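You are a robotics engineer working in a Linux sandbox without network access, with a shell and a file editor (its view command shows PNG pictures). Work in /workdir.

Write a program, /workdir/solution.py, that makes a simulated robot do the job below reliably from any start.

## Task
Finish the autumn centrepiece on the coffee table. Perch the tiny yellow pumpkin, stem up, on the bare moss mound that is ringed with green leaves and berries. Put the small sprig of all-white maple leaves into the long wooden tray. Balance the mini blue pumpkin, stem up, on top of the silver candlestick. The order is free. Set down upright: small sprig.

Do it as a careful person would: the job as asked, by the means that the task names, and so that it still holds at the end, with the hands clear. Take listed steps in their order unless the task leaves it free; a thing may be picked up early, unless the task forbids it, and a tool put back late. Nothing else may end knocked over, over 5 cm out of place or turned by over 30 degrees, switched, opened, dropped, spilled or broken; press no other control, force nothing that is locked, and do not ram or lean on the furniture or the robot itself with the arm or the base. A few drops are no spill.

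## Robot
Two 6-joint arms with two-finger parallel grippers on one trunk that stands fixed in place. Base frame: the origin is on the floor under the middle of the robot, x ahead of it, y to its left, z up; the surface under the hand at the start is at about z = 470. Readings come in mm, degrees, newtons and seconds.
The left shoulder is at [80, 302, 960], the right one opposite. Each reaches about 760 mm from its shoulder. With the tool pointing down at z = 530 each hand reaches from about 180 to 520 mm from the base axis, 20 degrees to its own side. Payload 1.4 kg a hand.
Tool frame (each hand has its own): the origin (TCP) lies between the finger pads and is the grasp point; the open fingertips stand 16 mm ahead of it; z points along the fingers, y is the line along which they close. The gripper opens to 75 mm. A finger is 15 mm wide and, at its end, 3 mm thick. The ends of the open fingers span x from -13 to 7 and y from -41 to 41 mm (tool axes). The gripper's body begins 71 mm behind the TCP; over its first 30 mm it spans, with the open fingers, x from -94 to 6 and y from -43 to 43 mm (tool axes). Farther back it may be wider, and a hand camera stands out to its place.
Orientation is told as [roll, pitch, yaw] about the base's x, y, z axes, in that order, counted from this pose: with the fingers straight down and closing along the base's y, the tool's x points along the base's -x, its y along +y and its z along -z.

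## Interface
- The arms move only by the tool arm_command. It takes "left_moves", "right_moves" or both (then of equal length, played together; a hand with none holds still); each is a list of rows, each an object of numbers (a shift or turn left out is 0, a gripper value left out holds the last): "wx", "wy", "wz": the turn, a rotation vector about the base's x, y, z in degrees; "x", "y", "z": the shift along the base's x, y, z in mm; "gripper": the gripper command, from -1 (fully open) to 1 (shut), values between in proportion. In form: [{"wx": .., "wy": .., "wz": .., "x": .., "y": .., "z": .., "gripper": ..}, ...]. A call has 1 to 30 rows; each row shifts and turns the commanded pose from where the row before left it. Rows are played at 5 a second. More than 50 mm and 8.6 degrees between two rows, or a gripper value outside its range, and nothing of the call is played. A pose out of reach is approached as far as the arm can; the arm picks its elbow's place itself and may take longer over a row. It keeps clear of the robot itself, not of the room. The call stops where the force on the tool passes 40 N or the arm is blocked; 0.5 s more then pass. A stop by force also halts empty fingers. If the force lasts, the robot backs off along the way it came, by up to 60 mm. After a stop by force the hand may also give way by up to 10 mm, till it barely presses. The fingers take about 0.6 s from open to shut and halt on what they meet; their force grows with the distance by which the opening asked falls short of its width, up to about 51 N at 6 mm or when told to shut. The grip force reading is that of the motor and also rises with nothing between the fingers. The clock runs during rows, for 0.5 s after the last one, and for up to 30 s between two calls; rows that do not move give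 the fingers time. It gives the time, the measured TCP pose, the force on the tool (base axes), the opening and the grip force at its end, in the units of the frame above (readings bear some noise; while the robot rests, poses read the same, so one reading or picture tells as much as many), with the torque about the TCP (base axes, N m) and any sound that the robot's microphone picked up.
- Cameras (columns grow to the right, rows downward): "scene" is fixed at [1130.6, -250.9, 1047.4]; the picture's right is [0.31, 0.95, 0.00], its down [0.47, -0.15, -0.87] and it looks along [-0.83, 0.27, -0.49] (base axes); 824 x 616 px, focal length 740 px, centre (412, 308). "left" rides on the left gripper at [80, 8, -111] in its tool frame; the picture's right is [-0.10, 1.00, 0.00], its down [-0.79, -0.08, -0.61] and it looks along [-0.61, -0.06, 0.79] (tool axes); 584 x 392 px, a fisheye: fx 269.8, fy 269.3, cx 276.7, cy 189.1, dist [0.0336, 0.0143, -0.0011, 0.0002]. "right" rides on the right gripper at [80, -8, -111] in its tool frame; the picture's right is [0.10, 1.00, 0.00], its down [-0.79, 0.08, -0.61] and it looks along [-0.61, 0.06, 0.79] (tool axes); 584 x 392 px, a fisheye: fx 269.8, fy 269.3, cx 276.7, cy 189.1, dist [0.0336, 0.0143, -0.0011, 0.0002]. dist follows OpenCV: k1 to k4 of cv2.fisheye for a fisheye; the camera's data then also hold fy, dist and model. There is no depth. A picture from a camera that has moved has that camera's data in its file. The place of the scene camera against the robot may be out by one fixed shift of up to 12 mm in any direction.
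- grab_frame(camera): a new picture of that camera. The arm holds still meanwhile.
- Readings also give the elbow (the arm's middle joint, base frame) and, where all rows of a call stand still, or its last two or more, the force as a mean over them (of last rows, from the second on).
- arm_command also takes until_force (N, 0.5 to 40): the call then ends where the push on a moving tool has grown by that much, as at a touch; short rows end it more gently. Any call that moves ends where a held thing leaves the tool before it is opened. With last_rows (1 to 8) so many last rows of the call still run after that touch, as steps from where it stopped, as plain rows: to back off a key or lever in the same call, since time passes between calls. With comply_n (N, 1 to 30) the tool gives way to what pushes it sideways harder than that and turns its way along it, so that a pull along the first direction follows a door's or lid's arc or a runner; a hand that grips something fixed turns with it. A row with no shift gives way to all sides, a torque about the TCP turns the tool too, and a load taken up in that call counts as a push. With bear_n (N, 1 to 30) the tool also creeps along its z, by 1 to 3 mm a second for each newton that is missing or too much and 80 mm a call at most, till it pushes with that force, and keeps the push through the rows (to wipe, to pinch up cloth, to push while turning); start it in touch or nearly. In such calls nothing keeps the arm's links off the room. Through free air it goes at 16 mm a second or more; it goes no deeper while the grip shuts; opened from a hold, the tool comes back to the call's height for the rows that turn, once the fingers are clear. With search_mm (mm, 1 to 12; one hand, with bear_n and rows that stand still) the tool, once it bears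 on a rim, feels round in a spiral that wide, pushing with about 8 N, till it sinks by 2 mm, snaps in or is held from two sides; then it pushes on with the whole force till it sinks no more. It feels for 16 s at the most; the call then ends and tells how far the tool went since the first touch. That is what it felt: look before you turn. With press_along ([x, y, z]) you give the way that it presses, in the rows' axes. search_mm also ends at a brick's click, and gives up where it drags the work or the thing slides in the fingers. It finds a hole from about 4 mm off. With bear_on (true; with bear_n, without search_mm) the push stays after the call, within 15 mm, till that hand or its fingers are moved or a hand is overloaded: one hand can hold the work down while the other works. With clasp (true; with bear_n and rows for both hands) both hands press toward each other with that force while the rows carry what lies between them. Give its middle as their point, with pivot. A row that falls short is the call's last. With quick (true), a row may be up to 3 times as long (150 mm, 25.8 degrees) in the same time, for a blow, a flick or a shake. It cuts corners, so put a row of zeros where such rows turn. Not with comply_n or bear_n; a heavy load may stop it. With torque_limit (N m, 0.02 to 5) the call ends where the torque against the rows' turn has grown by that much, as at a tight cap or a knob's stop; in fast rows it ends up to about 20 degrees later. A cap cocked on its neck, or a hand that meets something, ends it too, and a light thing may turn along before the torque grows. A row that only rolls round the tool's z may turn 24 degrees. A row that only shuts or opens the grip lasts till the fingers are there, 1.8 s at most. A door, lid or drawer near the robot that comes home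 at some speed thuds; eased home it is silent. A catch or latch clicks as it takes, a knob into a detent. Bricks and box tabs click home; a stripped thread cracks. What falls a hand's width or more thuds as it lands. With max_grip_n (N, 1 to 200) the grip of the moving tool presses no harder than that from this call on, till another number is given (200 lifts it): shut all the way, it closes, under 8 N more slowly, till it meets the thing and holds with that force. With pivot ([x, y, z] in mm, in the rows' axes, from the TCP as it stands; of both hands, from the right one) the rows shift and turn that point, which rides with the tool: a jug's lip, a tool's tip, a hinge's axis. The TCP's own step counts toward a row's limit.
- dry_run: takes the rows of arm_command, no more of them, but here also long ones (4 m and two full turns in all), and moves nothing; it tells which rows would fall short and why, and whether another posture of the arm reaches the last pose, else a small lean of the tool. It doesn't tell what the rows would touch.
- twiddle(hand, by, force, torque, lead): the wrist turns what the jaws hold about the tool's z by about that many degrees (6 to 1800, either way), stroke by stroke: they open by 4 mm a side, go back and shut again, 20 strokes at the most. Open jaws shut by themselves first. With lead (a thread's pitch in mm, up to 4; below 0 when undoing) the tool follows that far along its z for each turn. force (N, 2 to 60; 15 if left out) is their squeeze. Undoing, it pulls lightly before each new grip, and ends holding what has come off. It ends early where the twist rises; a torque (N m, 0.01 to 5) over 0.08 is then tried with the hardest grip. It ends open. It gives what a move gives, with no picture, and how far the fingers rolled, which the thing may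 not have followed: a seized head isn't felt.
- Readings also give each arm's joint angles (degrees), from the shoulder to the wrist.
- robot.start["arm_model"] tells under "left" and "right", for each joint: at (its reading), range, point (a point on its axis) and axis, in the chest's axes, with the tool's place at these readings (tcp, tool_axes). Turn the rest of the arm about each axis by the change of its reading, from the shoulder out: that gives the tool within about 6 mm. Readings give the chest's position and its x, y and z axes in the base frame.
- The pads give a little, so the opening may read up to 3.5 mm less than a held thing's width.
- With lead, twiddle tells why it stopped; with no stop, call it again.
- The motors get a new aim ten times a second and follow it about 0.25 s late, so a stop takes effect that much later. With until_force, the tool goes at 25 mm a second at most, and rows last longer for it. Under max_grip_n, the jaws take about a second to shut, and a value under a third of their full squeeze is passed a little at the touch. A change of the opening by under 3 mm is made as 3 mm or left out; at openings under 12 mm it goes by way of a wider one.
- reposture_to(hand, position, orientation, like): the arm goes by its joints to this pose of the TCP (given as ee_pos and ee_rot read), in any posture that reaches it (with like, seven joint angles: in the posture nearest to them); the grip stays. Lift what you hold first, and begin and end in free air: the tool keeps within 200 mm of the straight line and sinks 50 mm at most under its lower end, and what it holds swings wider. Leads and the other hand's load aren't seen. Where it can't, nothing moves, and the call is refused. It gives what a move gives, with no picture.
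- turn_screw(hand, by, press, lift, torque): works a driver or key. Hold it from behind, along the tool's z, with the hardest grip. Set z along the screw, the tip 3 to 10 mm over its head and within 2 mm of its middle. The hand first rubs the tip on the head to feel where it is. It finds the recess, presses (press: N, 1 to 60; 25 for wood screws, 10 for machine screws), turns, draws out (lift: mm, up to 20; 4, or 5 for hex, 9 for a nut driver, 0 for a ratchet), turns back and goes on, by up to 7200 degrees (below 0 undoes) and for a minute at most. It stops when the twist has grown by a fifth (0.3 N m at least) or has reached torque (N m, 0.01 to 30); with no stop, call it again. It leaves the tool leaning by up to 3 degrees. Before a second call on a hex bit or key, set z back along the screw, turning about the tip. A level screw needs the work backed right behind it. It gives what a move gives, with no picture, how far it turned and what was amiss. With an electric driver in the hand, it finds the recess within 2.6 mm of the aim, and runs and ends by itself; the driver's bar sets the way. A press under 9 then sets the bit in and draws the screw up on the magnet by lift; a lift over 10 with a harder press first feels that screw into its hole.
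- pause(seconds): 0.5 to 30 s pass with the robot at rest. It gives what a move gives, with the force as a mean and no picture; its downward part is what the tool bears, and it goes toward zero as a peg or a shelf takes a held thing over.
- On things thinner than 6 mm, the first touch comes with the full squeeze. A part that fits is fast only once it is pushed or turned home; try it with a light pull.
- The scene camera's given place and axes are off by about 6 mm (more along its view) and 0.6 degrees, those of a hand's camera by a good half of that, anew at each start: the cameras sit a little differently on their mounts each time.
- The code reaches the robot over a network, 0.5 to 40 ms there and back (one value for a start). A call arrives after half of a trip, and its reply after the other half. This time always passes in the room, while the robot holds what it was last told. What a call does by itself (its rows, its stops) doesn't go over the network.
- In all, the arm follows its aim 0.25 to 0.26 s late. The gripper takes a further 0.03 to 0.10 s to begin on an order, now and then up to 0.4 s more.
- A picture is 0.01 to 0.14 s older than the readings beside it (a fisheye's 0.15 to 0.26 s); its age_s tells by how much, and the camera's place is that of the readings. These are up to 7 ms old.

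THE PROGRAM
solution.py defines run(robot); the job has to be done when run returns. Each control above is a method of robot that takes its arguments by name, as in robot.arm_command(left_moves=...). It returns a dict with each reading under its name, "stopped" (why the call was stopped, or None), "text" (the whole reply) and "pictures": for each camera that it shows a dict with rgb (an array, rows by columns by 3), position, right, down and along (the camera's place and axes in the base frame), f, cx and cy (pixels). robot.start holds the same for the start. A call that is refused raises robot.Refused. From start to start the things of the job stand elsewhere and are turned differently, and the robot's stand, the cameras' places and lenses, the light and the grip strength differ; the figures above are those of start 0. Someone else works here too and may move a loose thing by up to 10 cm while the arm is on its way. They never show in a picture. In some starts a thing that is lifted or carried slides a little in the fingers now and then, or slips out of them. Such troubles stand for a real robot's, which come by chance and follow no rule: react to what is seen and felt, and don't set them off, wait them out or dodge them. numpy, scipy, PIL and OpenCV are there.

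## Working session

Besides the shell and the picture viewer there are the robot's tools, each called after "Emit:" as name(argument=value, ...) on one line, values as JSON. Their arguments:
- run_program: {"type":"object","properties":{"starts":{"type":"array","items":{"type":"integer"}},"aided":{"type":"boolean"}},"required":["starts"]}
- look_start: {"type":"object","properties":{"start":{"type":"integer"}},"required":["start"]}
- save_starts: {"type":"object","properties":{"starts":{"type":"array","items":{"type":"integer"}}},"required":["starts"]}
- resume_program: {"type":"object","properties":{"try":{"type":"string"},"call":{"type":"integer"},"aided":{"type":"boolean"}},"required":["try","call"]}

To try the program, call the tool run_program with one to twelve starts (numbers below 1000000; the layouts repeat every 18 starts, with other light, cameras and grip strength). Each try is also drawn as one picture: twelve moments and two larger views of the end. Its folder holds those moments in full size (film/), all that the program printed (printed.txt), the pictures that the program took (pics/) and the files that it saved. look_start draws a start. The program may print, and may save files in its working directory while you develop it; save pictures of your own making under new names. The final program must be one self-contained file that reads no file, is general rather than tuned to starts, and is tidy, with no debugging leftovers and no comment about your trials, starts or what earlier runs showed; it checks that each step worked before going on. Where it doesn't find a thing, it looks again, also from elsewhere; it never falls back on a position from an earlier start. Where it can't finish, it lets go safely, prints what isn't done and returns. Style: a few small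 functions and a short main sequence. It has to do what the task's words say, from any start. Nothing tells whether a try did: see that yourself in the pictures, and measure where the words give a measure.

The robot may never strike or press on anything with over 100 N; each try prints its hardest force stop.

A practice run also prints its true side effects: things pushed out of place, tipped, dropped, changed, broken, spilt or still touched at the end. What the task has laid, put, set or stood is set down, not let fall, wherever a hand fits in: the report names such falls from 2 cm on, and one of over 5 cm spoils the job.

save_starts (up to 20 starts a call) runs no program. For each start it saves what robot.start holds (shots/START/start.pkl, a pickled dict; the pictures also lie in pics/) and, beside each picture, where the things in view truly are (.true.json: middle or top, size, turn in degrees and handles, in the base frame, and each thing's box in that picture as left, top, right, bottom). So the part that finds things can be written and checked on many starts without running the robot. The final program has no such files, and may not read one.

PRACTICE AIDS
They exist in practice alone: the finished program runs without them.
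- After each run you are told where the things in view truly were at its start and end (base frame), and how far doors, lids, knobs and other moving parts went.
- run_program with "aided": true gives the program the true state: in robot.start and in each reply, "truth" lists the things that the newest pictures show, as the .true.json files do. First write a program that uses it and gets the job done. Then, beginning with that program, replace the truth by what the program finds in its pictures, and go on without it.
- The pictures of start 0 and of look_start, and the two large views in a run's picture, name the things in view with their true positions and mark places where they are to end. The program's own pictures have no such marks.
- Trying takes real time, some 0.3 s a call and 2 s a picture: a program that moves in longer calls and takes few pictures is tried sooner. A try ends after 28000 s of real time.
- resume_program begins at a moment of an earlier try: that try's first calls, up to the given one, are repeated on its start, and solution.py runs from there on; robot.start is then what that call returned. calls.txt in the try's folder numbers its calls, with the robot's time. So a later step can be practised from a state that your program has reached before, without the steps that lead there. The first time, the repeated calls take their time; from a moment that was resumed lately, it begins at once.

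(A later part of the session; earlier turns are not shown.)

```bash
cd /workdir; cat src/c_view.py src/d_things.py
```

```text
# ---------------------------------------------------------------- pictures

# log(green / red), log(green / blue) and log(brightness), all against the grey gripper
COLOURS = {
    "table": (-0.29, -0.03, -0.9), "sheen": (-0.16, -0.03, -0.2), "wood": (-0.10, 0.16, 0.3),
    "cone": (-0.26, 0.21, -0.35), "moss": (0.01, 0.30, 0.1), "pale": (-0.02, 0.02, 0.6),
    "green": (0.12, 0.14, 1.0), "blue": (0.42, -0.17, 0.2), "yellow": (-0.10, 0.54, 0.85),
}
FINGER = np.array([[5, 0, 16], [-4, 0, 16], [7, 2, 13], [7, 0, -65], [7, 27, -65], [-60, 0, -65], [-60, 25, -65]])
PALM = lattice([-94, 8], np.linspace(-65, 65, 5), [-125, -62])


def sample(image, pixels):
    return map_coordinates(image, [pixels[..., 1], pixels[..., 0]], order=1, mode="nearest")


class View:
    """A picture of a hand camera: where it was taken, its colours and what the hand hides."""

    def __init__(self, arm, picture):
        self.arm, self.lens = arm, picture
        axes = np.array([picture["right"], picture["down"], picture["along"]]).T
        self.read_pose = frame(picture["position"], axes) @ np.linalg.inv(arm.mount)
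        self.settle()
        rgb = picture["rgb"].astype(np.float32)
        self.rgb = cv2.GaussianBlur(rgb, (0, 0), 0.8) / arm.grey
        self.colours = self.classify(rgb * arm.grey.mean() / arm.grey, arm.grey.mean())
        self.free = np.zeros(rgb.shape[:2], np.uint8)
        cv2.circle(self.free, (round(picture["cx"]), round(picture["cy"])), 290, 1, -1)
        self.free[:3], self.free[:, :3] = 0, 0
        finger = FINGER + Y * arm.opening / 2
        for part in (PALM, finger, finger * [1, -1, 1]):
            self.hide(carried(self.hand, part))

    @staticmethod
    def classify(rgb, grey):
        """For each named colour, a map of how likely each pixel is to be of it."""
        red, green, blue = cv2.split(np.log(cv2.GaussianBlur(rgb, (0, 0), 1.5) + 6))
        shade = np.dstack([green - red, green - blue, green - np.log(grey + 6)])
        misfit = np.array([np.square((shade - c) / [0.05, 0.05, 0.6]).sum(2) for c in COLOURS.values()], np.float32)
        likeness = np.exp((misfit.min(0) - misfit) / 2)
        return dict(zip(COLOURS, likeness / likeness.sum(0)))

    def hide(self, points):
        """Leave out the part of the picture that a convex body covers."""
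        outline = cv2.convexHull(np.int32(self.project(points)))
        cv2.fillConvexPoly(self.free, outline, 0)
        cv2.polylines(self.free, [outline], True, 0, 7)

    def settle(self):
        """Work out where hand and camera were, by the arm's present calibration."""
        self.hand = self.arm.corrected(self.read_pose)
        self.camera = self.hand @ frame(self.arm.mount_error) @ self.arm.mount

    def project(self, points):
        camera, lens = self.camera, self.lens
        ray = (points - camera[:3, 3]) @ camera[:3, :3]
        off_axis = np.hypot(ray[..., 0], ray[..., 1]) + 1e-9
        angle = np.arctan2(off_axis, ray[..., 2])
        scale = angle * np.polyval([*lens["dist"][::-1], 1], angle ** 2) / off_axis
        return ray[..., :2] * scale[..., None] * [lens["f"], lens["fy"]] + [lens["cx"], lens["cy"]]

    def value(self, image, pixels):
        column, row = np.moveaxis(np.clip(pixels + 0.5, 0, np.array(image.shape[::-1]) - 1).astype(int), -1, 0)
        return image[row, column]


def colour_share(views, colours, points):
    """How much of the given colours the views show at each group of points (groups, points, 3)."""
    shown, seen = 0.0, 0.0
    for view in views:
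        pixels = view.project(points)
        free = view.value(view.free, pixels)
        shown += (view.value(sum(view.colours[c] for c in colours), pixels) * free).mean(-1)
        seen += free.mean(-1)
    return shown / (seen + 0.1)


def edge_shifts(image, pixels, normals, reach):
    """How far along its normal each pixel has an edge, and how strong that is.

    A one-channel image has to fall outward there; in a colour image any step counts.
    """
    steps = np.arange(-reach - 1.5, reach + 1.6, 0.5)
    spots = pixels[:, None] + steps[:, None] * normals[:, None]
    sideways = (normals[:, ::-1] * [1.5, -1.5])[:, None]
    profiles = np.array([sum(sample(channel, spots + k * sideways) for k in (-1, 0, 1)) / 3
                         for channel in cv2.split(image)])
    drops = profiles[..., :-6] - profiles[..., 6:]
    strength = drops[0] if len(drops) == 1 else np.linalg.norm(drops, axis=0)
    shifts = steps[3:-3]
    best = np.argmax(strength * np.exp(-0.5 * (shifts / (1.2 * reach)) ** 2), axis=1)
    return shifts[best], np.maximum(strength[np.arange(len(best)), best], 0)


def fit(outlines, start, spread, reaches, guess=None):
    """Adjust parameters until a model's outlines lie on the edges in the pictures.

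    outlines(x) lists (image, mask, pixels, normals). Returns the parameters and the share
    of the visible outline that found its edge.
    """
    start, spread = np.asarray(start, float), np.asarray(spread, float)
    x = start if guess is None else guess
    for reach in reaches:
        parts = outlines(x)
        pixels, normals = (np.vstack([part[k] for part in parts]) for k in (2, 3))
        seen = np.concatenate([sample(mask, p) for _, mask, p, _ in parts]) > 0
        shifts, strength = np.hstack([edge_shifts(image, p, n, reach) for image, _, p, n in parts])
        if seen.sum() < 8:
            return start, 0.0
        trust = seen * np.minimum(strength / (np.median(strength[seen]) + 1e-6), 1)
        slopes = np.array([((np.vstack([part[2] for part in outlines(x + step)]) - pixels) * normals).sum(1) / 0.05
                           for step in np.diag(spread * 0.05)]).T
        step = np.zeros(len(x))
        for _ in range(8):
            weighted = slopes.T * trust / (1 + ((shifts - slopes @ step) / (0.25 * reach)) ** 2)
            step = np.linalg.solve(weighted @ slopes + np.eye(len(x)), weighted @ shifts + (start - x) / spread)
        x = x + step * spread
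    return x, np.mean(abs(shifts - slopes @ step)[seen] < 1.5)


def traced(view, image, points, outward, mask=None):
    """One entry for fit: an outline in space as it lies in a view."""
    pixels = view.project(points)
    ahead = unit(points - view.camera[:3, 3])
    along = view.project(points + np.cross(ahead, outward)) - pixels
    return image, view.free if mask is None else mask, pixels, unit(along[:, ::-1] * [1, -1])


def traced_edge(view, image, start, end, outward, count, mask=None):
    """The same for a straight edge; outward tells roughly which side is outside."""
    points = np.linspace(start, end, 2 * count + 1)[1::2]
    across = unit(np.cross(points - view.camera[:3, 3], end - start))
    return traced(view, image, points, across * np.sign(across @ outward)[:, None], mask)


# ---------------------------------------------------------------- things

TABLE_HEIGHT = 470.0


def veins(leaves, shares):
    """Points part of the way from each leaf's foot, which is given first, to its tips."""
    feet, tips = leaves[:, :1], leaves[:, 1:]
    return np.vstack([(feet + share * (tips - feet)).reshape(-1, 3) for share in shares])


def stances_at(spots):
    """Upright poses on the spots, turned every way."""
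    return [frame(spot) @ turn(yaw * Z) for spot in spots for yaw in range(0, 360, 10)]


class Thing:
    """Something round, made of convex bodies that are given as (radius, height) profiles.

    It is searched for by its colours and measured by its outline, in a picture that is
    tinted to bring it out. Its pose has its origin in the middle of its foot.
    """

    def __init__(self, name, colours, tint, profiles, bulk=()):
        self.name, self.colours, self.tint, self.pose = name, colours, tint, np.eye(4)
        self.bodies = [lathe(profile, 60) for profile in profiles]
        self.cloud = lathe([point for profile in (*profiles, bulk) for point in profile], 20)
        self.height = np.vstack(self.bodies)[:, 2].max()
        self.inside, self.outside = (np.vstack([(body.mean(0) + scale * (body - body.mean(0)))[::2 * len(body) // 60 + 1]
                                                for body in self.bodies]) for scale in (0.8, 1.5))

    @property
    def place(self):
        return self.pose[:3, 3]

    def tinted(self, view):
        return view.rgb if self.tint is None else view.rgb @ np.float32(self.tint)

    def outlines(self, view, image, pose):
        return [traced(view, image, *silhouette(carried(pose, body), view.camera[:3, 3])) for body in self.bodies]

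    def search(self, views, places, doubts=0):
        """Take the one of the places where the views show its colours best, if any does."""
        inside, outside = (points @ self.pose[:3, :3].T for points in (self.inside, self.outside))
        score = colour_share(views, self.colours, places[:, None] + inside) - doubts
        places, score = places[score > 0.2], score[score > 0.2]
        score -= 0.7 * colour_share(views, self.colours, places[:, None] + outside)
        self.score = score.max(initial=0)
        if score.max(initial=0) < 0.2:
            return False
        self.pose = frame(places[score.argmax()], self.pose[:3, :3])
        return True

    def measure(self, views, spread):
        """Shift it until its outline fits the views; tells how much of the outline does."""
        images = [self.tinted(view) for view in views]

        def outlines(shift):
            return [part for view, image in zip(views, images)
                    for part in self.outlines(view, image, frame(shift) @ self.pose)]

        shift, match = fit(outlines, np.zeros(3), spread, (10, 7, 5, 3, 3))
        self.pose = frame(shift) @ self.pose
        self.match = match
        return match

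    def find(self, views, places):
        self.pose = frame(self.place)
        return self.search(views, places) and self.measure(views, [8, 8, 3]) > 0.25

    def track(self, views, slack=25):
        """Bring its place up to date from close views; in the newest it should be about the same."""
        before = self.pose
        shifts = lattice(np.arange(-40, 41, 2), np.arange(-40, 41, 2), [0])
        if self.search(views[-1:], self.place + shifts, np.linalg.norm(shifts, axis=1) / 100):
            fits = []
            for self.pose in (self.pose, before):
                self.measure(views, [4, 4, 3])
                fits.append((self.measure(views[-1:], [0.2, 0.2, 0.2]), self.pose))
            self.match, self.pose = max(fits, key=lambda entry: entry[0])
            if self.match > 0.3 and distance(before, self.pose) < slack:
                return
        self.pose = before
        raise Trouble(f"the {self.name} is not where it should be")


class Pumpkin(Thing):
    squash, overhang = 1.0, np.empty((0, 3))

    def __init__(self, name, colour, tint, radius, height):
        angle = np.radians(np.arange(-85, 86, 10))
        profile = np.c_[radius * np.cos(angle) ** 0.75, height / 2 * (1 + np.sign(angle) * abs(np.sin(angle)) ** 0.75)]
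        super().__init__(name, [colour], tint, [profile], [(4, height + 10)])
        self.width, self.opening = 2 * radius, 2 * radius + 14
        self.grips = [(frame((height / 2 + 1) * Z) @ leaning(0, tilt) @ frame([2, 0, -6]), (tilt - 12) ** 2 / 150)
                      for tilt in (-12, 0, 12, 20, 27, 33, 38, 43, 47, 51)]

    def stances(self):
        return stances_at([self.place])


class Sprig(Thing):
    """A moss dome with three stiff leaves. It is held by the tallest leaf."""

    opening, width, squash = 44.0, 2.0, 0.52
    # the foot of each leaf's blade and its three main tips
    LEAVES = np.array([[(-30.5, -3.5, 77), (-33.5, 8.5, 124), (-64.5, -10.5, 91), (0.5, 2.5, 92)],
                       [(6.5, -2, 67), (14.5, 11.5, 109), (35.5, -15.5, 84), (-21.5, 13.5, 82)],
                       [(38.5, 6.5, 52), (46.5, 21.5, 78), (58.5, -1.5, 64), (17.5, 20.5, 59)]])
    PINCH, PINCH_NORMAL = np.array([-40.5, -1, 97]), unit(np.array([-0.195, 0.937, -0.29]))

    def __init__(self):
        super().__init__("white sprig", ["moss"], (-0.6, 1.6, -1.0),
                         [[(23.5, 5), (23.5, 20), (20.5, 33), (13, 44), (3, 49)]], [(35, 3)])
        self.bodies.append(lathe([(34, 1), (34, 4)], 60))
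        self.veins = veins(self.LEAVES, (0.25, 0.5, 0.7, 0.85))
        self.overhang = self.cloud = np.vstack([self.cloud, veins(self.LEAVES, np.linspace(0, 1, 5))])
        self.grips = []
        for angle, side in product((-15, 0, 15, 30, 45, 60), (1, -1)):
            down = unit(np.cross(self.PINCH_NORMAL, np.cross(self.PINCH_NORMAL, Z)))
            ahead, across = carried(turn(-angle * self.PINCH_NORMAL), down), side * self.PINCH_NORMAL
            axes = np.array([np.cross(across, ahead), across, ahead]).T
            self.grips.append((frame(self.PINCH, axes) @ frame([3, 0, -2]), (angle - 20) ** 2 / 300))

    def stances(self):
        return [self.pose]

    def find(self, views, places):
        if not super().find(views, places):
            return False
        poses = [self.pose @ turn(yaw * Z) for yaw in range(0, 360, 2)]
        score = colour_share(views, ["pale"], np.array([carried(pose, self.veins) for pose in poses]))
        self.pose = poses[np.convolve(np.tile(score, 3), np.hanning(9), "same")[180:360].argmax()]
        self.leaf_score = np.round(score, 2)
        return score.max() > 0.35


class Mound(Thing):
    """A flat top of moss in a ring of leaves and berries; its y points to the tray's near end."""

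    LEAVES = np.array([[(9, -33, 77), (64, -18, 80), (33, -77, 120), (-19, -68, 98)],
                       [(9, -33, 77), (40, -10, 68), (-16, -36, 74), (-21, -52, 83)],
                       [(22, 25, 70), (40, 14, 85), (48, 47, 115), (16, 70, 90)],
                       [(-5, 50, 55), (-20, 75, 80), (-5, 92, 80), (10, 75, 85)],
                       [(-26, -14, 55), (-45, 10, 52), (-60, -28, 68), (-25, -45, 52)]])

    def __init__(self):
        super().__init__("moss mound", ["moss"], (-0.3, 1.6, -1.3), [[(27.3, 59)]], [(35, 10), (35, 35)])
        self.cloud = np.vstack([self.cloud, veins(self.LEAVES, np.linspace(0, 1, 7))])
        self.height = 66.0


class Tray:
    """The long wooden tray; its pose has its origin under its middle."""

    HALF, RIM, FLOOR = np.array([105.0, 350.0, 0.0]), 42.0, 8.0
    name, pose = "wooden tray", None

    def tinted(self, view):
        return view.rgb @ np.float32([-0.3, 1.6, -1.0])

    def outlines(self, view, image, pose):
        """The foot of the walls that face the camera and the top of the others."""
        eye = carried(np.linalg.inv(pose), view.camera[:3, 3])
        parts = []
        for out, along, count in [(X, Y, 36), (-X, Y, 36), (Y, X, 12), (-Y, X, 12)]:
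            facing = (eye - out * self.HALF) @ out > 0
            middle = out * self.HALF + (0 if facing else self.RIM) * Z
            ends = carried(pose, [middle - along * self.HALF, middle + along * self.HALF])
            parts.append(traced_edge(view, image, *ends, pose[:3, :3] @ (out + (-Z if facing else Z)), count))
        return parts

    def border(self, margin, height, step):
        x, y, _ = self.HALF + margin
        return np.vstack([lattice([-x, x], np.arange(-y, y + 1, step), [height]),
                          lattice(np.arange(-x, x + 1, step), [-y, y], [height])])

    def search(self, views):
        """Look for a wood-coloured oblong with no wood round it."""
        places = lattice(np.arange(350, 800, 12), np.arange(-400, 400, 12), [TABLE_HEIGHT])
        best = 0.3
        for yaw in range(-20, 21, 5):
            inner, outer = (colour_share(views, ["wood", "cone"],
                                         places[:, None] + carried(turn(yaw * Z), self.border(margin, 25, 80)))
                            for margin in (-22, 28))
            if max(inner - outer) > best:
                best, self.pose = max(inner - outer), frame(places[np.argmax(inner - outer)]) @ turn(yaw * Z)
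        return self.pose is not None

    def depth(self, points):
        """How far inside its outline points lie, seen from above."""
        return (self.HALF - abs(carried(np.linalg.inv(self.pose), points)))[..., :2].min(-1)

    def floor(self, step, margin=30):
        x, y, _ = self.HALF - margin
        return carried(self.pose, lattice(np.arange(-x, x + 1, step), np.arange(-y, y + 1, step), [self.FLOOR]))

    def map(self, views):
        """Points on its walls and in its contents, which are taken to be about as tall as wide."""
        spots = self.floor(7, 14) + 22 * Z
        filled = colour_share(views, ["pale", "green", "moss", "cone"], spots[:, None]) > 0.6
        tops = np.minimum(cKDTree(spots[~filled]).query(spots)[0] * 3.2, 118)
        layers = [spots[filled & (tops >= rise)] + rise * Z for rise in range(-14, 119, 12)]
        return np.vstack([*layers, carried(self.pose, self.border(-4, self.RIM, 8))])
```

```bash
cd /workdir; cat src/e_calib.py src/f_routes.py src/g_scene.py src/h_plan.py src/i_job.py
```

```text
# ---------------------------------------------------------------- calibration

# the outline of an open finger as its camera sees it: start, end and the way outward
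FINGER_EDGES = [((-3.9, 37.5, 16), (-18.9, 37.5, 0), -Y), ((-18.9, 37.5, 0), (-34.1, 37.5, -25), -Y),
                ((7, 38.9, 13), (7, 44.8, -16), Y), ((7, 44.8, -16), (7, 57.3, -45), Y),
                ((5.1, 37.7, 16), (5.1, 38.7, 16), X + Z)]


def calibrate_mount(arm, views):
    """Find how the camera sits on the hand from the open fingers: they are grey in every view."""
    stack = np.array([view.rgb for view in views])
    fingers = -np.minimum(abs(np.diff(stack, axis=3)).sum(3).mean(0) + 0.5 * stack[..., 1].std(0), 0.45)
    view, everywhere = views[0], np.ones(fingers.shape)

    def outlines(shift):
        arm.mount_error = shift
        view.settle()
        return [traced_edge(view, fingers, *carried(view.hand, np.array([start, end]) * mirror),
                            view.hand[:3, :3] @ (mirror * out), 10, everywhere)
                for start, end, out in FINGER_EDGES for mirror in (np.ones(3), np.array([1, -1, 1]))]

    outlines(fit(outlines, np.zeros(3), [2, 2, 2.5], (16, 12, 8, 5, 3, 3))[0])


def calibrate_joints(arms, views, marks, tinted, reaches):
    """Fit the arms' joint errors and the places of the marks, which stand on the table, to all views."""
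    usual = [frame([350, 200 * arm.sign, 800]) @ TOOL_DOWN for arm in arms]
    images = [[tinted(mark, view) for mark in marks] for view in views]
    poses = [mark.pose @ frame((TABLE_HEIGHT - mark.pose[2, 3]) * Z) for mark in marks]

    def outlines(x):
        for arm, pose, error in zip(arms, usual, x[:12].reshape(2, 6)):
            arm.joint_errors = arm.angles(nudged(pose, error)) - arm.angles(pose)
        for mark, pose, shift in zip(marks, poses, x[14:].reshape(-1, 2)):
            mark.pose = frame([*shift, x[12]]) @ pose @ turn(x[13] * Z)
        for view in views:
            view.settle()
        return [part for view, row in zip(views, images) for mark, image in zip(marks, row)
                for part in mark.outlines(view, image, mark.pose)]

    spread = 2 * [1.5, 1.5, 1.5, 2.5, 2.5, 2.5] + [0.5, 5] + [50, 50] * len(marks)
    guess = np.zeros(len(spread))
    guess[:12] = np.ravel([change_between(pose, arm.linkage(arm.angles(pose) + arm.joint_errors)[0])
                           for arm, pose in zip(arms, usual)])
    x, match = fit(outlines, 0 * guess, spread, reaches, guess)
    outlines(x)
    return match


# ---------------------------------------------------------------- routes

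JOINT_RANGES = np.array([[-140, 140], [-80, 114], [20, 155], [-84, 84], [-84, 84], [-114, 114]])
CROSSBAR_MIDDLE, CROSSBAR_HALF, COLUMN_RADIUS = np.array([20, 0, 826]), np.array([140, 420, 31]), 85

# balls (x, y, z, radius) that fill a finger, from its pad on, and the rest of the hand
FINGER_BALLS = np.array([[x, radius, z, radius] for z, back, radius in [(13, -10, 3), (0, -16, 4), (-16, -26, 6),
                                                                        (-34, -38, 9), (-54, -48, 13)]
                         for x in np.linspace(7 - radius, back, 3)])
BODY_BALLS = np.array([[x, y, -90, 21] for x in (-12, -44, -76) for y in (-50, -17, 17, 50)]
                      + [[80, 0, -111, 22], [45, 0, -125, 22], [-44, 0, -130, 48], [-44, 0, -170, 50]])


def backed(pose, way):
    return pose @ frame(-way * Z)


def raised(pose, way):
    return frame(way * Z) @ pose


def ease(arm, pose):
    """The arm's least margin to its joint limits (degrees) and to the robot's trunk (mm)."""
    angles = arm.angles(pose)
    margin = min((angles - JOINT_RANGES[:, 0]).min(), (JOINT_RANGES[:, 1] - angles).min())
    if margin < 0:
        return margin
    joints = arm.linkage(angles)[1]
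    parts = np.vstack([joints[2:4].mean(0), joints[3:5], carried(pose, [[80, 0, -111], [-44, 0, -90], [0, 0, 0]])])
    to_crossbar = np.linalg.norm(np.maximum(abs(parts - CROSSBAR_MIDDLE) - CROSSBAR_HALF, 0), axis=1)
    to_column = np.hypot(parts[:, 0], parts[:, 1]) - COLUMN_RADIUS
    return min(margin, (np.minimum(to_crossbar, to_column) - [50, 70, 65, 40, 80, 50]).min())


def hand_balls(opening, load=np.empty((0, 3))):
    """Balls that fill the hand and its load, in the tool frame."""
    finger = FINGER_BALLS + [0, opening / 2, 0, 0]
    return np.vstack([finger, finger * [1, -1, 1, 1], BODY_BALLS, np.c_[load, np.zeros(len(load))]])


def gaps(obstacles, pose, balls):
    """The room round each ball. The table is flat and well known, so it may be passed closer."""
    centres = carried(pose, balls[:, :3])
    above_table = centres[:, 2] - balls[:, 3] - TABLE_HEIGHT
    return np.minimum(obstacles.query(centres, distance_upper_bound=100)[0] - balls[:, 3], 3 * above_table + 12)


def swing(arm, start, end):
    """Poses on the way from start to end if the joints turn evenly."""
    first, last = arm.angles(start), arm.angles(end)
    count = int(np.max(abs(last - first) / [3, 3, 4, 6, 6, 6])) + 2
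    corners = [arm.linkage(angles)[0] for angles in np.linspace(first, last, count)]
    return [pose for a, b in zip(corners, corners[1:]) for pose in line(a, b, 35)]


def travel(arm, goal, obstacles):
    """Go up, across and down to the goal: with a load as low as leaves room, without one high."""
    balls = hand_balls(arm.opening, carried(arm.hold, arm.load.cloud)) if arm.load else hand_balls(arm.opening)
    start, routes = arm.pose, []
    ends = [(end, gaps(obstacles, end, balls).min()) for end in (start, goal)]
    for height in TABLE_HEIGHT + np.arange(0 if arm.load else 200, 330, 25):
        up, over = (raised(end, max(height - end[2, 3], 0)) for end in (start, goal))
        across = swing(arm, up, over)
        if min(ease(arm, pose) for pose in across) > min(ease(arm, start), 0) - 5:
            lack = max(min(35, *(room - 3 + 0.3 * distance(end, pose) for end, room in ends))
                       - gaps(obstacles, pose, balls).min() for pose in across)
            routes.append((max(lack, 0), height, up, across))
            if lack <= 0:
                break
    if not routes or min(routes)[0] > 20:
        raise Trouble(f"there is no free way for the {arm.side} arm")
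    _, _, up, across = min(routes)
    if distance(start, up) > 1:
        arm.move(up, step=25)
    arm.follow(across)
    arm.move(goal, step=25, within=6)


# ---------------------------------------------------------------- the scene

# x, y, z, yaw and tilt of the left hand; the right one mirrors them
LOOKOUTS = [(330, 430, 750, 15, -6), (320, 200, 740, -10, -6), (360, -10, 730, -35, 12),
            (470, 130, 700, -25, 32), (430, 230, 700, 30, 25), (450, 380, 700, -35, 20)]
PARKING = (290, 480, 800, 20, 0)


class Scene:
    """The two arms and what they know of the table."""

    def __init__(self, robot):
        self.arms = [Arm(robot, side) for side in ("left", "right")]
        self.tray, self.sprig = Tray(), Sprig()
        self.yellow = Pumpkin("yellow pumpkin", "yellow", (0.3, 1.0, -1.3), 25.4, 39)
        self.blue = Pumpkin("blue pumpkin", "blue", (-1.5, 0.5, 1.0), 29.0, 45)
        self.candlestick = Thing("candlestick", ["pale"], None, [[(44.6, 0), (44.6, 3)], [(21.3, 140)]],
                                 [(28, 14)] + [(15, height) for height in range(24, 140, 9)])
        self.mound = Mound()
        self.loose = [self.sprig, self.yellow, self.blue, self.candlestick]
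        self.fixed, self.views = np.zeros((1, 3)), []

    def obstacles(self, *but):
        but += tuple(arm.load for arm in self.arms)
        return cKDTree(np.vstack([self.fixed] + [carried(thing.pose, thing.cloud)
                                                 for thing in (*self.loose, self.mound) if thing not in but]))

    def go(self, arm, x, y, z, yaw, tilt):
        travel(arm, frame([x, y * arm.sign, z]) @ leaning(yaw * arm.sign, tilt), self.obstacles())

    def make_way(self, arm):
        """Park the other arm."""
        for other in self.arms:
            if other is not arm and distance(other.pose, frame(np.multiply(PARKING[:3], [1, other.sign, 1]))) > 40:
                self.go(other, *PARKING)

    def tour(self, arm):
        """Views of the table from all lookouts of one arm."""
        self.make_way(arm)
        views = []
        for lookout in LOOKOUTS:
            self.go(arm, *lookout)
            views.append(arm.look())
            if arm.load:
                views[-1].hide(carried(views[-1].hand @ arm.hold, arm.load.cloud))
        return views

    def places(self):
        """Where a loose thing could be: on the table, on the tray's floor or on its support."""
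        table = lattice(np.arange(150, 820, 8), np.arange(-680, 680, 8), [TABLE_HEIGHT])
        floor = self.tray.floor(8)
        floor = floor[self.obstacles(*self.loose).query(floor + 22 * Z)[0] > 15]
        tops = [support.place + lattice([-8, 0, 8], [-8, 0, 8], [support.height])
                for support in (self.mound, self.candlestick)]
        return np.vstack([table[self.tray.depth(table) < -15], floor, *tops])

    def relay_spots(self, thing):
        table = lattice(np.arange(220, 480, 10), np.arange(-120, 121, 10), [TABLE_HEIGHT])
        return roomiest(table[self.tray.depth(table) < 0], self.obstacles(thing), 60, 5)

    def survey(self):
        """Look at everything with both hands, calibrate on it and map the tray."""
        for arm in self.arms[::-1]:
            views = self.tour(arm)
            calibrate_mount(arm, views)
            self.views += views
        self.understand()

    def understand(self):
        for view in self.views:
            view.settle()
        if not self.tray.search(self.views):
            raise Trouble("the tray was not found")
        calibrate_joints(self.arms, self.views, [self.tray], lambda _, view: cv2.GaussianBlur(
            1 - view.colours["table"] - view.colours["sheen"], (0, 0), 3), (30, 24, 16, 10, 8))
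        marks = [thing for thing in self.loose[1:] if thing.find(self.views, self.places())]
        self.match = calibrate_joints(self.arms, self.views, [self.tray, *marks], lambda mark, view: mark.tinted(view), (7, 5, 3))
        self.mound.find(self.views, self.tray.floor(6))
        outward = unit((self.mound.place - self.tray.pose[:3, 3]) * [1, 1, 0])
        self.mound.pose = frame(self.mound.place, np.array([np.cross(outward, Z), outward, Z]).T)
        contents = self.tray.map(self.views)
        round_mound = contents - self.mound.place
        self.fixed = contents[(np.hypot(*round_mound.T[:2]) > 95) | (round_mound[:, 2] < 45)]
        self.sprig.find(self.views, self.places())


# ---------------------------------------------------------------- planning

STANDOFF, LIFT = 70, 45


class Goal:
    """Where a thing may be set down: on top of a support, or on one of some free spots."""

    def __init__(self, support=None, spots=()):
        self.support, self.free_spots = support, spots

    @property
    def spots(self):
        return [self.support.place + self.support.height * Z] if self.support else self.free_spots


def effort(arm, pose, obstacles, balls):
    """How awkward it is to come to a pose and leave it; infinite if the arm can't."""
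    angles = arm.angles(pose)
    if (angles < JOINT_RANGES[:, 0]).any() or (angles > JOINT_RANGES[:, 1]).any():
        return np.inf
    poses = [pose, backed(pose, STANDOFF / 2), backed(pose, STANDOFF), raised(pose, LIFT)]
    margin = min(ease(arm, pose) for pose in poses)
    room = min(gaps(obstacles, pose, balls).min() for pose in poses)
    if margin < 1 or room < -6:
        return np.inf
    return max(15 - margin, 0) ** 2 / 15 + (max(22 - room, 0) / 9) ** 3 + np.square(angles[4:] / [15, 28]).sum()


def handiest(arm, thing, grip, stances, obstacles):
    """The least effort of holding a thing with a grip in one of the stances, and that stance."""
    balls = hand_balls(thing.opening, carried(np.linalg.inv(grip), thing.overhang))
    efforts = [effort(arm, stance @ grip, obstacles, balls) for stance in stances]
    return min(efforts), stances[np.argmin(efforts)]


def roomiest(spots, obstacles, room, count):
    """Up to count of the spots that have the room round them, the freest first and well apart."""
    low = obstacles.data[obstacles.data[:, 2] < TABLE_HEIGHT + 80]
    free = cKDTree(low[:, :2]).query(spots[:, :2])[0]
    chosen = []
    for spot, gap in sorted(zip(spots, free), key=lambda entry: -entry[1]):
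        if gap > room and len(chosen) < count and all(np.linalg.norm(spot - other) > 45 for other in chosen):
            chosen.append(spot)
    return chosen


def plan(scene, thing, goal):
    """The arm, grip and stance with which to take the thing, and the spots to bring it to.

    These are the goal's, or where no arm reaches both well, one on the table between the arms.
    """
    obstacles = scene.obstacles(thing)
    holds = [(arm, grip, penalty) for arm in scene.arms for grip, penalty in thing.grips]

    def efforts(stances):
        return np.array([handiest(arm, thing, grip, stances, obstacles)[0] + penalty / 2 for arm, grip, penalty in holds])

    here, there = efforts(thing.stances()), efforts(stances_at(goal.spots))
    ways = [(min(here + there), np.argmin(here + there), goal)]
    if ways[0][0] > 40:
        for spot in scene.relay_spots(thing):
            between = efforts(stances_at([spot]))
            ways.append((min(here + between) + min(between + there) + 20, np.argmin(here + between), Goal(spots=[spot])))
    total, index, stop = min(ways, key=lambda way: way[0])
    if total == np.inf:
        raise Trouble(f"no arm can bring the {thing.name} to its place")
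    arm, grip, _ = holds[index]
    thing.pose = handiest(arm, thing, grip, thing.stances(), obstacles)[1]
    print(thing.name, arm.side, index % len(thing.grips), stop is goal, round(total), round(here[index]), round(ways[0][0], 1))
    return arm, grip, stop


# ---------------------------------------------------------------- the job

def look_at_load(arm):
    """See how the load sits in the hand; gives the view with the load left out."""
    thing, view = arm.load, arm.look()
    squeeze = view.hand @ np.diag([1, thing.squash, 1, 1])
    thing.pose = squeeze @ arm.hold
    thing.track([view], slack=15)
    view.hide(carried(thing.pose, thing.cloud))
    arm.hold = np.linalg.inv(squeeze) @ thing.pose
    thing.pose = view.hand @ arm.hold
    return view


def pick_up(scene, arm, thing, grip):
    scene.make_way(arm)
    travel(arm, backed(thing.pose @ grip, STANDOFF), scene.obstacles())
    arm.grip(thing.opening)
    views = []
    for way in (STANDOFF / 2, 0, 0):
        views.append(arm.look())
        thing.track(views)
        arm.move(backed(thing.pose @ grip, way), step=10, within=2)
    arm.grip(0)
    if abs(arm.opening - thing.width) > 8:
        raise Trouble(f"the fingers missed the {thing.name}")
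    arm.load, arm.hold = thing, np.linalg.inv(arm.pose) @ thing.pose
    arm.move(raised(arm.pose, 25), step=8)
    look_at_load(arm)


def set_down(scene, arm, goal):
    thing = arm.load
    stance = handiest(arm, thing, np.linalg.inv(arm.hold), stances_at(goal.spots), scene.obstacles())[1]

    def target(height):
        foot = min(goal.spots, key=lambda spot: np.linalg.norm(spot - stance[:3, 3]))
        return frame(foot + height * Z, stance[:3, :3]) @ np.linalg.inv(arm.hold)

    travel(arm, target(LIFT), scene.obstacles())
    views = []
    for height in (25, 12, 5):
        views.append(look_at_load(arm))
        if goal.support:
            goal.support.track(views)
        arm.move(target(height), step=6, within=1.5)
    arm.touch_down()
    thing.pose, arm.load = arm.pose @ arm.hold, None
    arm.grip(arm.opening + 7)
    if goal.support is not scene.mound:
        arm.grip(thing.opening)
    arm.move(backed(arm.pose, STANDOFF), step=8)
    thing.track([arm.look()], slack=12)


def run(robot):
    scene = Scene(robot)
    scene.survey()
    tray = Goal(spots=roomiest(scene.tray.floor(5), scene.obstacles(scene.sprig), 42, 6))
    for thing, goal in [(scene.sprig, tray), (scene.yellow, Goal(scene.mound)), (scene.blue, Goal(scene.candlestick))]:
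        stop = None
        while stop is not goal:
            arm, grip, stop = plan(scene, thing, goal)
            pick_up(scene, arm, thing, grip)
            set_down(scene, arm, stop)
    for arm in scene.arms:
        scene.go(arm, *PARKING)
```

```bash
cd /workdir; cat dev/tap.py dev/mk.sh dev/lib.py dev/show.py dev/t_truth.py dev/t_moves.py dev/t_lag.py dev/t_det.py dev/t_plan.py; ls; ls runs 2>/dev/null | tail -30
```

```text
import pickle as _pickle, time as _time, traceback as _tb
np.set_printoptions(precision=1, suppress=True, linewidth=200)
LOG = []
TRUTH = {}
_NM = {'blue pumpkin': 'mini pumpkin', 'yellow pumpkin': 'tiny yellow pumpkin', 'candlestick': 'candlestick', 'moss mound': 'moss mound with leaves and berries', 'white sprig': 'white leaf pick'}
def note(*a):
    print(len(LOG) - 1, *a, file=open('notes.txt', 'a'))
class Tap:
    def __init__(s, robot):
        s.robot, s.start, s.Refused = robot, robot.start, robot.Refused
        LOG.append(('start', {}, robot.start))
    def __getattr__(s, name):
        def call(**kw):
            r = getattr(s.robot, name)(**kw)
            LOG.append((name, kw, r))
            if name == 'grab_frame':
                TRUTH.clear(); TRUTH.update({t['name']: t for t in r.get('truth', [])})
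            if r.get('stopped'): note('STOPPED', r['stopped'])
            if name == 'arm_command' and ('sound' in r['text'] or 'hear' in r['text']): note('SOUND', [l for l in r['text'].split('\n') if 'sound' in l or 'hear' in l])
            return r
        return call
def _true(th):
    t = TRUTH.get(_NM[th.name])
    if not t: return None
    p = np.array([*t['centre'][:2], t['foot_top_z'][0]])
    if th.name == 'moss mound': p += [6, -8, 1]
    if th.name == 'white sprig': p += carried(turn(t['yaw'] * Z), [6, -0.5, 1])
    return p, t['tilt'], t['yaw']
POSES = []
_track = Thing.track
def _tr(self, views, *a, **k):
    b = self.place.copy(); self.match = 0; view = views[-1]
    try: return _track(self, views, *a, **k)
    finally:
        t = _true(self)
        POSES.append((len(LOG) - 1, self.name, self.pose.copy(), view.hand.copy(), view.camera.copy(), np.packbits(view.free)))
        note('  track', self.name, self.place, 'moved', self.place - b, 'sc %.2f m %.2f' % (self.score, self.match), *(('err', self.place - t[0], 'tilt', t[1]) if t else ()), 'w', view.arm.opening)
Thing.track = _tr
def _wrap(owner, name, after=None):
    g = globals() if owner is None else None
    f = g[name] if g else getattr(owner, name)
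    def w(*a, **k):
        note('>', name, *[x.name for x in a if hasattr(x, 'name')], *[x.side for x in a if hasattr(x, 'side')])
        b = a[0].pose if owner is Arm else None
        try: return f(*a, **k)
        except Trouble as e:
            note('TROUBLE', name, e); raise
        finally:
            if after: after(a, b)
    if g: g[name] = w
    else: setattr(owner, name, w)
_wrap(None, 'pick_up'); _wrap(None, 'set_down')
_wrap(Arm, 'touch_down', lambda a, b: note('  sank', change_between(b, a[0].pose), 'foot', (a[0].pose @ a[0].hold)[:3, 3], a[0].reading[a[0].side + '_ft_force'], a[0].angles(b)))
_wrap(Scene, 'understand', lambda a, b: [note('  ', t.name, t.place, '%.2f %.2f' % (t.score, getattr(t, 'match', 0))) for t in (*a[0].loose, a[0].mound)] + [note('  tray', a[0].tray.pose[:3, 3], [x.joint_errors for x in a[0].arms])])
_run = run
def run(robot):
    try:
        _run(Tap(robot))
    except Exception:
        note(_tb.format_exc()[-600:].replace('\n', ' | ')); print(_tb.format_exc().split('\n')[-2])
    finally:
        _pickle.dump(LOG, open('log.pkl', 'wb')); _pickle.dump(POSES, open('poses.pkl', 'wb'))
#!/bin/bash
cd /workdir; cat src/*.py "$@" > solution.py; python -c "import ast;ast.parse(open('solution.py').read())"
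import glob,pickle,sys,time
src=''.join(open(f).read() for f in sorted(glob.glob('/workdir/src/*.py')))
import os
if open('/workdir/dev/_sol.py').read()!=src:
    open(f'/tmp/_sol{os.getpid()}','w').write(src);os.system(f'cp /tmp/_sol{os.getpid()} /workdir/dev/_s{os.getpid()}; mv /workdir/dev/_s{os.getpid()} /workdir/dev/_sol.py')
from _sol import *
import _sol
from cam import bright,draw,grid
np.set_printoptions(precision=1,suppress=True,linewidth=200)
class Fake:
    def __init__(s,start): s.start=start
def dots(im,uv,col=(255,0,0),r=1):
    for u in uv:
        if np.isfinite(u).all() and abs(u).max()<3000: cv2.circle(im,tuple(np.round(u*16).astype(int)),int(r*16),col,-1,cv2.LINE_AA,4)
from kin import truth
def load(run):
    L=pickle.load(open(f'/workdir/runs/{run}/log.pkl','rb'));st=L[0][2];rb=Fake(st)
    arms={h:Arm(rb,h) for h in('left','right')};V=[];tr=[]
    for h in arms: V.append(View(arms[h],st['pictures'][h]))
    for n,kw,r in L[1:]:
        if n=='arm_command':
            for h in arms:
                if h+'_moves' in kw: arms[h].reading=r
        if n=='grab_frame' and kw['camera'] in arms:
            v=View(arms[kw['camera']],r['pictures'][kw['camera']]);v.truth={t['name']:t for t in r.get('truth',[])};v.width=v.arm.opening;V.append(v)
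    return list(arms.values()),V,L
from lib import *
# show.py RUN [first call] [last call] : tracked views with model outlines
run=sys.argv[1];lo=int(sys.argv[2]) if len(sys.argv)>2 else 0;hi=int(sys.argv[3]) if len(sys.argv)>3 else 9999
L=pickle.load(open(f'/workdir/runs/{run}/log.pkl','rb'));P=pickle.load(open(f'/workdir/runs/{run}/poses.pkl','rb'))
sc=Scene(Fake(L[0][2]));TH={t.name:t for t in(*sc.loose,sc.mound)};ims={}
for k,name,pose,hand,cam,free in P:
    if not lo<=k<=hi: continue
    c=L[k][1]['camera'];p=L[k][2]['pictures'][c];v=View.__new__(View);v.lens=p;v.camera=cam
    im=ims.setdefault(k,bright(p['rgb'],.6));fr=np.unpackbits(free)[:392*584].reshape(392,584)
    cv2.drawContours(im,cv2.findContours(fr,cv2.RETR_LIST,cv2.CHAIN_APPROX_NONE)[0],-1,(0,0,255),1)
    th=TH[name]
    for b in th.bodies: dots(im,v.project(silhouette(carried(pose,b),cam[:3,3])[0]),(255,0,0),.8)
    if th is sc.sprig: dots(im,v.project(carried(pose,th.LEAVES.reshape(-1,3))),(0,255,0),1.5);dots(im,v.project(carried(pose,[th.PINCH])),(255,0,255),2)
    cv2.putText(im,str(k),(5,20),0,.6,(255,255,0))
grid(list(ims.values()),3,'/workdir/pics/m.png')
import pickle,sys
L=pickle.load(open(f'/workdir/runs/{sys.argv[1]}/log.pkl','rb'));last={}
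for k,(n,kw,r) in enumerate(L):
    for t in r.get('truth',[]):
        if 'centre' not in t or any(w in t['name'] for w in('cone','acorn')): continue
        v=(t['centre'],t['yaw'],t['tilt'])
        if t['name'] in last and last[t['name']]!=v and (len(sys.argv)<3 or sys.argv[2] in t['name']):
            h=[a for a in('left','right') if a+'_moves' in kw]
            print(k,t['name'][:12],v,*([r[h[0]+'_ee_pos'],r[h[0]+'_width']] if h else []),r.get('stopped') or '')
        last[t['name']]=v
from lib import *
run,lo,hi=sys.argv[1],int(sys.argv[2]),int(sys.argv[3]);L=pickle.load(open(f'/workdir/runs/{run}/log.pkl','rb'))
prev={}
for k,(n,kw,r) in enumerate(L):
    if n!='arm_command': continue
    h='left' if 'left_moves' in kw else 'right';rows=kw[h+'_moves'];c=np.array([sum(x.get(a,0) for x in rows) for a in('x','y','z','wx','wy','wz')]);p=np.array(r[h+'_ee_pos']);q=np.array(r[h+'_joint angles'])
    if lo<=k<=hi and h in prev: print(k,len(rows),'cmd',c,'got',p-prev[h][0],'dq',np.delete(q-prev[h][1],2),'F',r[h+'_ft_force'],{a:b for a,b in kw.items() if 'moves' not in a and a!='max_grip_n'} or '')
    if lo<=k<=hi and 'bear_n' in kw: print(r['text'][:300])
    prev[h]=(p,q)
from lib import *
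def rp(r,h): return frame(r[h+'_ee_pos'],Rotation.from_euler('xyz',r[h+'_ee_rot'],degrees=True).as_matrix())@TOOL_DOWN
def series(run,h):
    L=pickle.load(open(f'/workdir/runs/{run}/log.pkl','rb'));arm=Arm(Fake(L[0][2]),h);cmd=rp(L[0][2],h);out=[];q0=arm.angles(cmd)
    for k,(n,kw,r) in enumerate(L):
        if n!='arm_command' or h+'_moves' not in kw: continue
        tr=[arm.angles(cmd)]
        for x in kw[h+'_moves']: cmd=nudged(cmd,np.array([x.get(a,0.) for a in('x','y','z','wx','wy','wz')]));tr.append(arm.angles(cmd))
        q=arm.angles(rp(r,h));d=np.diff(tr,axis=0);d=d[abs(d).sum(1)>1e-6]
        out.append((k,tr[-1]-q,q-q0,d[-1] if len(d) else 0*q,'bear_n' in kw,q,r['time']));q0=q
    return out
if __name__=='__main__':
  ims=[]
  SS=[series(*a.split(':')) for a in sys.argv[1:]]
  for j in range(6):
    for S in SS:
        im=np.full((200,560,3),255,'uint8');y=lambda v:int(100-v*45);n=len(S)
        for g in(-2,-1,0,1,2): cv2.line(im,(0,y(g)),(560,y(g)),(200,200,200) if g else (120,120,120))
        for i,s in enumerate(S): cv2.circle(im,(int(10+i*540/n),y(s[1][j])),6 if s[4] else 3,(255,0,0) if s[2][j]>.3 and s[3][j]>0 else (0,0,255) if s[2][j]<-.3 and s[3][j]<0 else (150,150,150),1 if s[4] else -1)
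        cv2.rectangle(im,(0,0),(559,199),0);ims.append(im)
  grid(ims,len(SS),'/workdir/pics/m.png')
from lib import *
NM=dict(blue='mini pumpkin',yellow='tiny yellow pumpkin',candlestick='candlestick',mound='moss mound with leaves and berries',sprig='white leaf pick')
def true_place(T,k):
    t=T[NM[k]];p=np.array([*t['centre'][:2],t['foot_top_z'][0]+(k=='sprig')])
    if k=='mound': p+=[6,-8,1]
    if k=='sprig': p+=carried(turn(t['yaw']*Z),[6,-0.5,0])
    return p
def scene_of(run,n=12):
    arms,V,L=load(run);sc=Scene(Fake(L[0][2]));sc.arms=arms;sc.views=V[2:2+n]
    for a in arms: calibrate_mount(a,[v for v in sc.views if v.arm is a])
    sc.understand();return sc,V,L
if __name__=='__main__':
  for run in sys.argv[1:]:
    t=time.time();sc,V,L=scene_of(run);s=int(run.split('start')[1]);T=truth(s%18);o=''
    tc=np.array(T['moss mound with leaves and berries']['centre'][:2])+[2,-284];off=sc.tray.pose[:3,3]-[*tc,470]
    for k in NM: th=getattr(sc,k);o+=f'{k[0]} {th.score:.2f} {th.match:.2f} {th.place-true_place(T,k)-off*[1,1,0]} '
    yaw=np.degrees(np.arctan2(sc.sprig.pose[1,0],sc.sprig.pose[0,0]))
    print(s,off,round(sc.match,2),o,'yaw',round((yaw-T['white leaf pick']['yaw']+180)%360-180),sc.sprig.leaf_score.max(),len(sc.fixed),round(time.time()-t),flush=True)
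    for v in sc.views: v.colours={k:c.astype('float16') for k,c in v.colours.items() if k in('table','sheen')};v.rgb=None;v.lens={k:w for k,w in v.lens.items() if k!='rgb'}
    for a in sc.arms: a.robot=None;a.reading={k:w for k,w in a.reading.items() if k!='pictures'}
    pickle.dump(sc,open(f'/tmp/scene{s}.pkl','wb'))
from lib import *
import _sol
class Spot:
    def __init__(s,p): s.p=p
    def spots(s): return [s.p]
_sol.Spot=Spot
class G:
    def __init__(s,f): s.spots=f
def relay_spots(self,thing):
    table=lattice(np.arange(220,480,10),np.arange(-120,121,10),[TABLE_HEIGHT])
    return roomiest(table[self.tray.depth(table)<0],self.obstacles(thing),60,5)
Scene.relay_spots=relay_spots
for s in sys.argv[1:]:
    sc=pickle.load(open(f'/tmp/scene{s}.pkl','rb'));t=time.time()
    print('==',s,sc.tray.pose[:2,3],sc.sprig.place[:2],sc.yellow.place[:2],sc.blue.place[:2],sc.candlestick.place[:2])
    sp=roomiest(sc.tray.floor(5),sc.obstacles(sc.sprig),42,4);print([carried(np.linalg.inv(sc.tray.pose),p)[:2] for p in sp])
    for th,g in((sc.sprig,G(lambda:sp)),(sc.yellow,G(lambda:[sc.mound.place+59*Z])),(sc.blue,G(lambda:[sc.candlestick.place+140*Z]))):
        try:
            arm,grip,stop=plan(sc,th,g)
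            e,st=handiest(arm,th,grip,stances_at(stop.spots()),sc.obstacles(th));print('   ',arm.angles(th.pose@grip),arm.angles(st@grip),st[:3,3],round(e))
        except Trouble as e: print(e)
        th.pose=frame(g.spots()[0])
    print(time.time()-t)
dev
pics
runs
shots
solution.py
src
start0
002_start1
003_start1
003_start12
003_start7
004_start6
005_start10
007_start10
008_start0
008_start11
008_start14
008_start15
008_start16
008_start2
008_start3
008_start5
008_start8
008_start9
009_start0
009_start3
010_start0
010_start3
011_start1
011_start2
011_start4
011_start5
011_start6
011_start7
011_start8
011_start9
```

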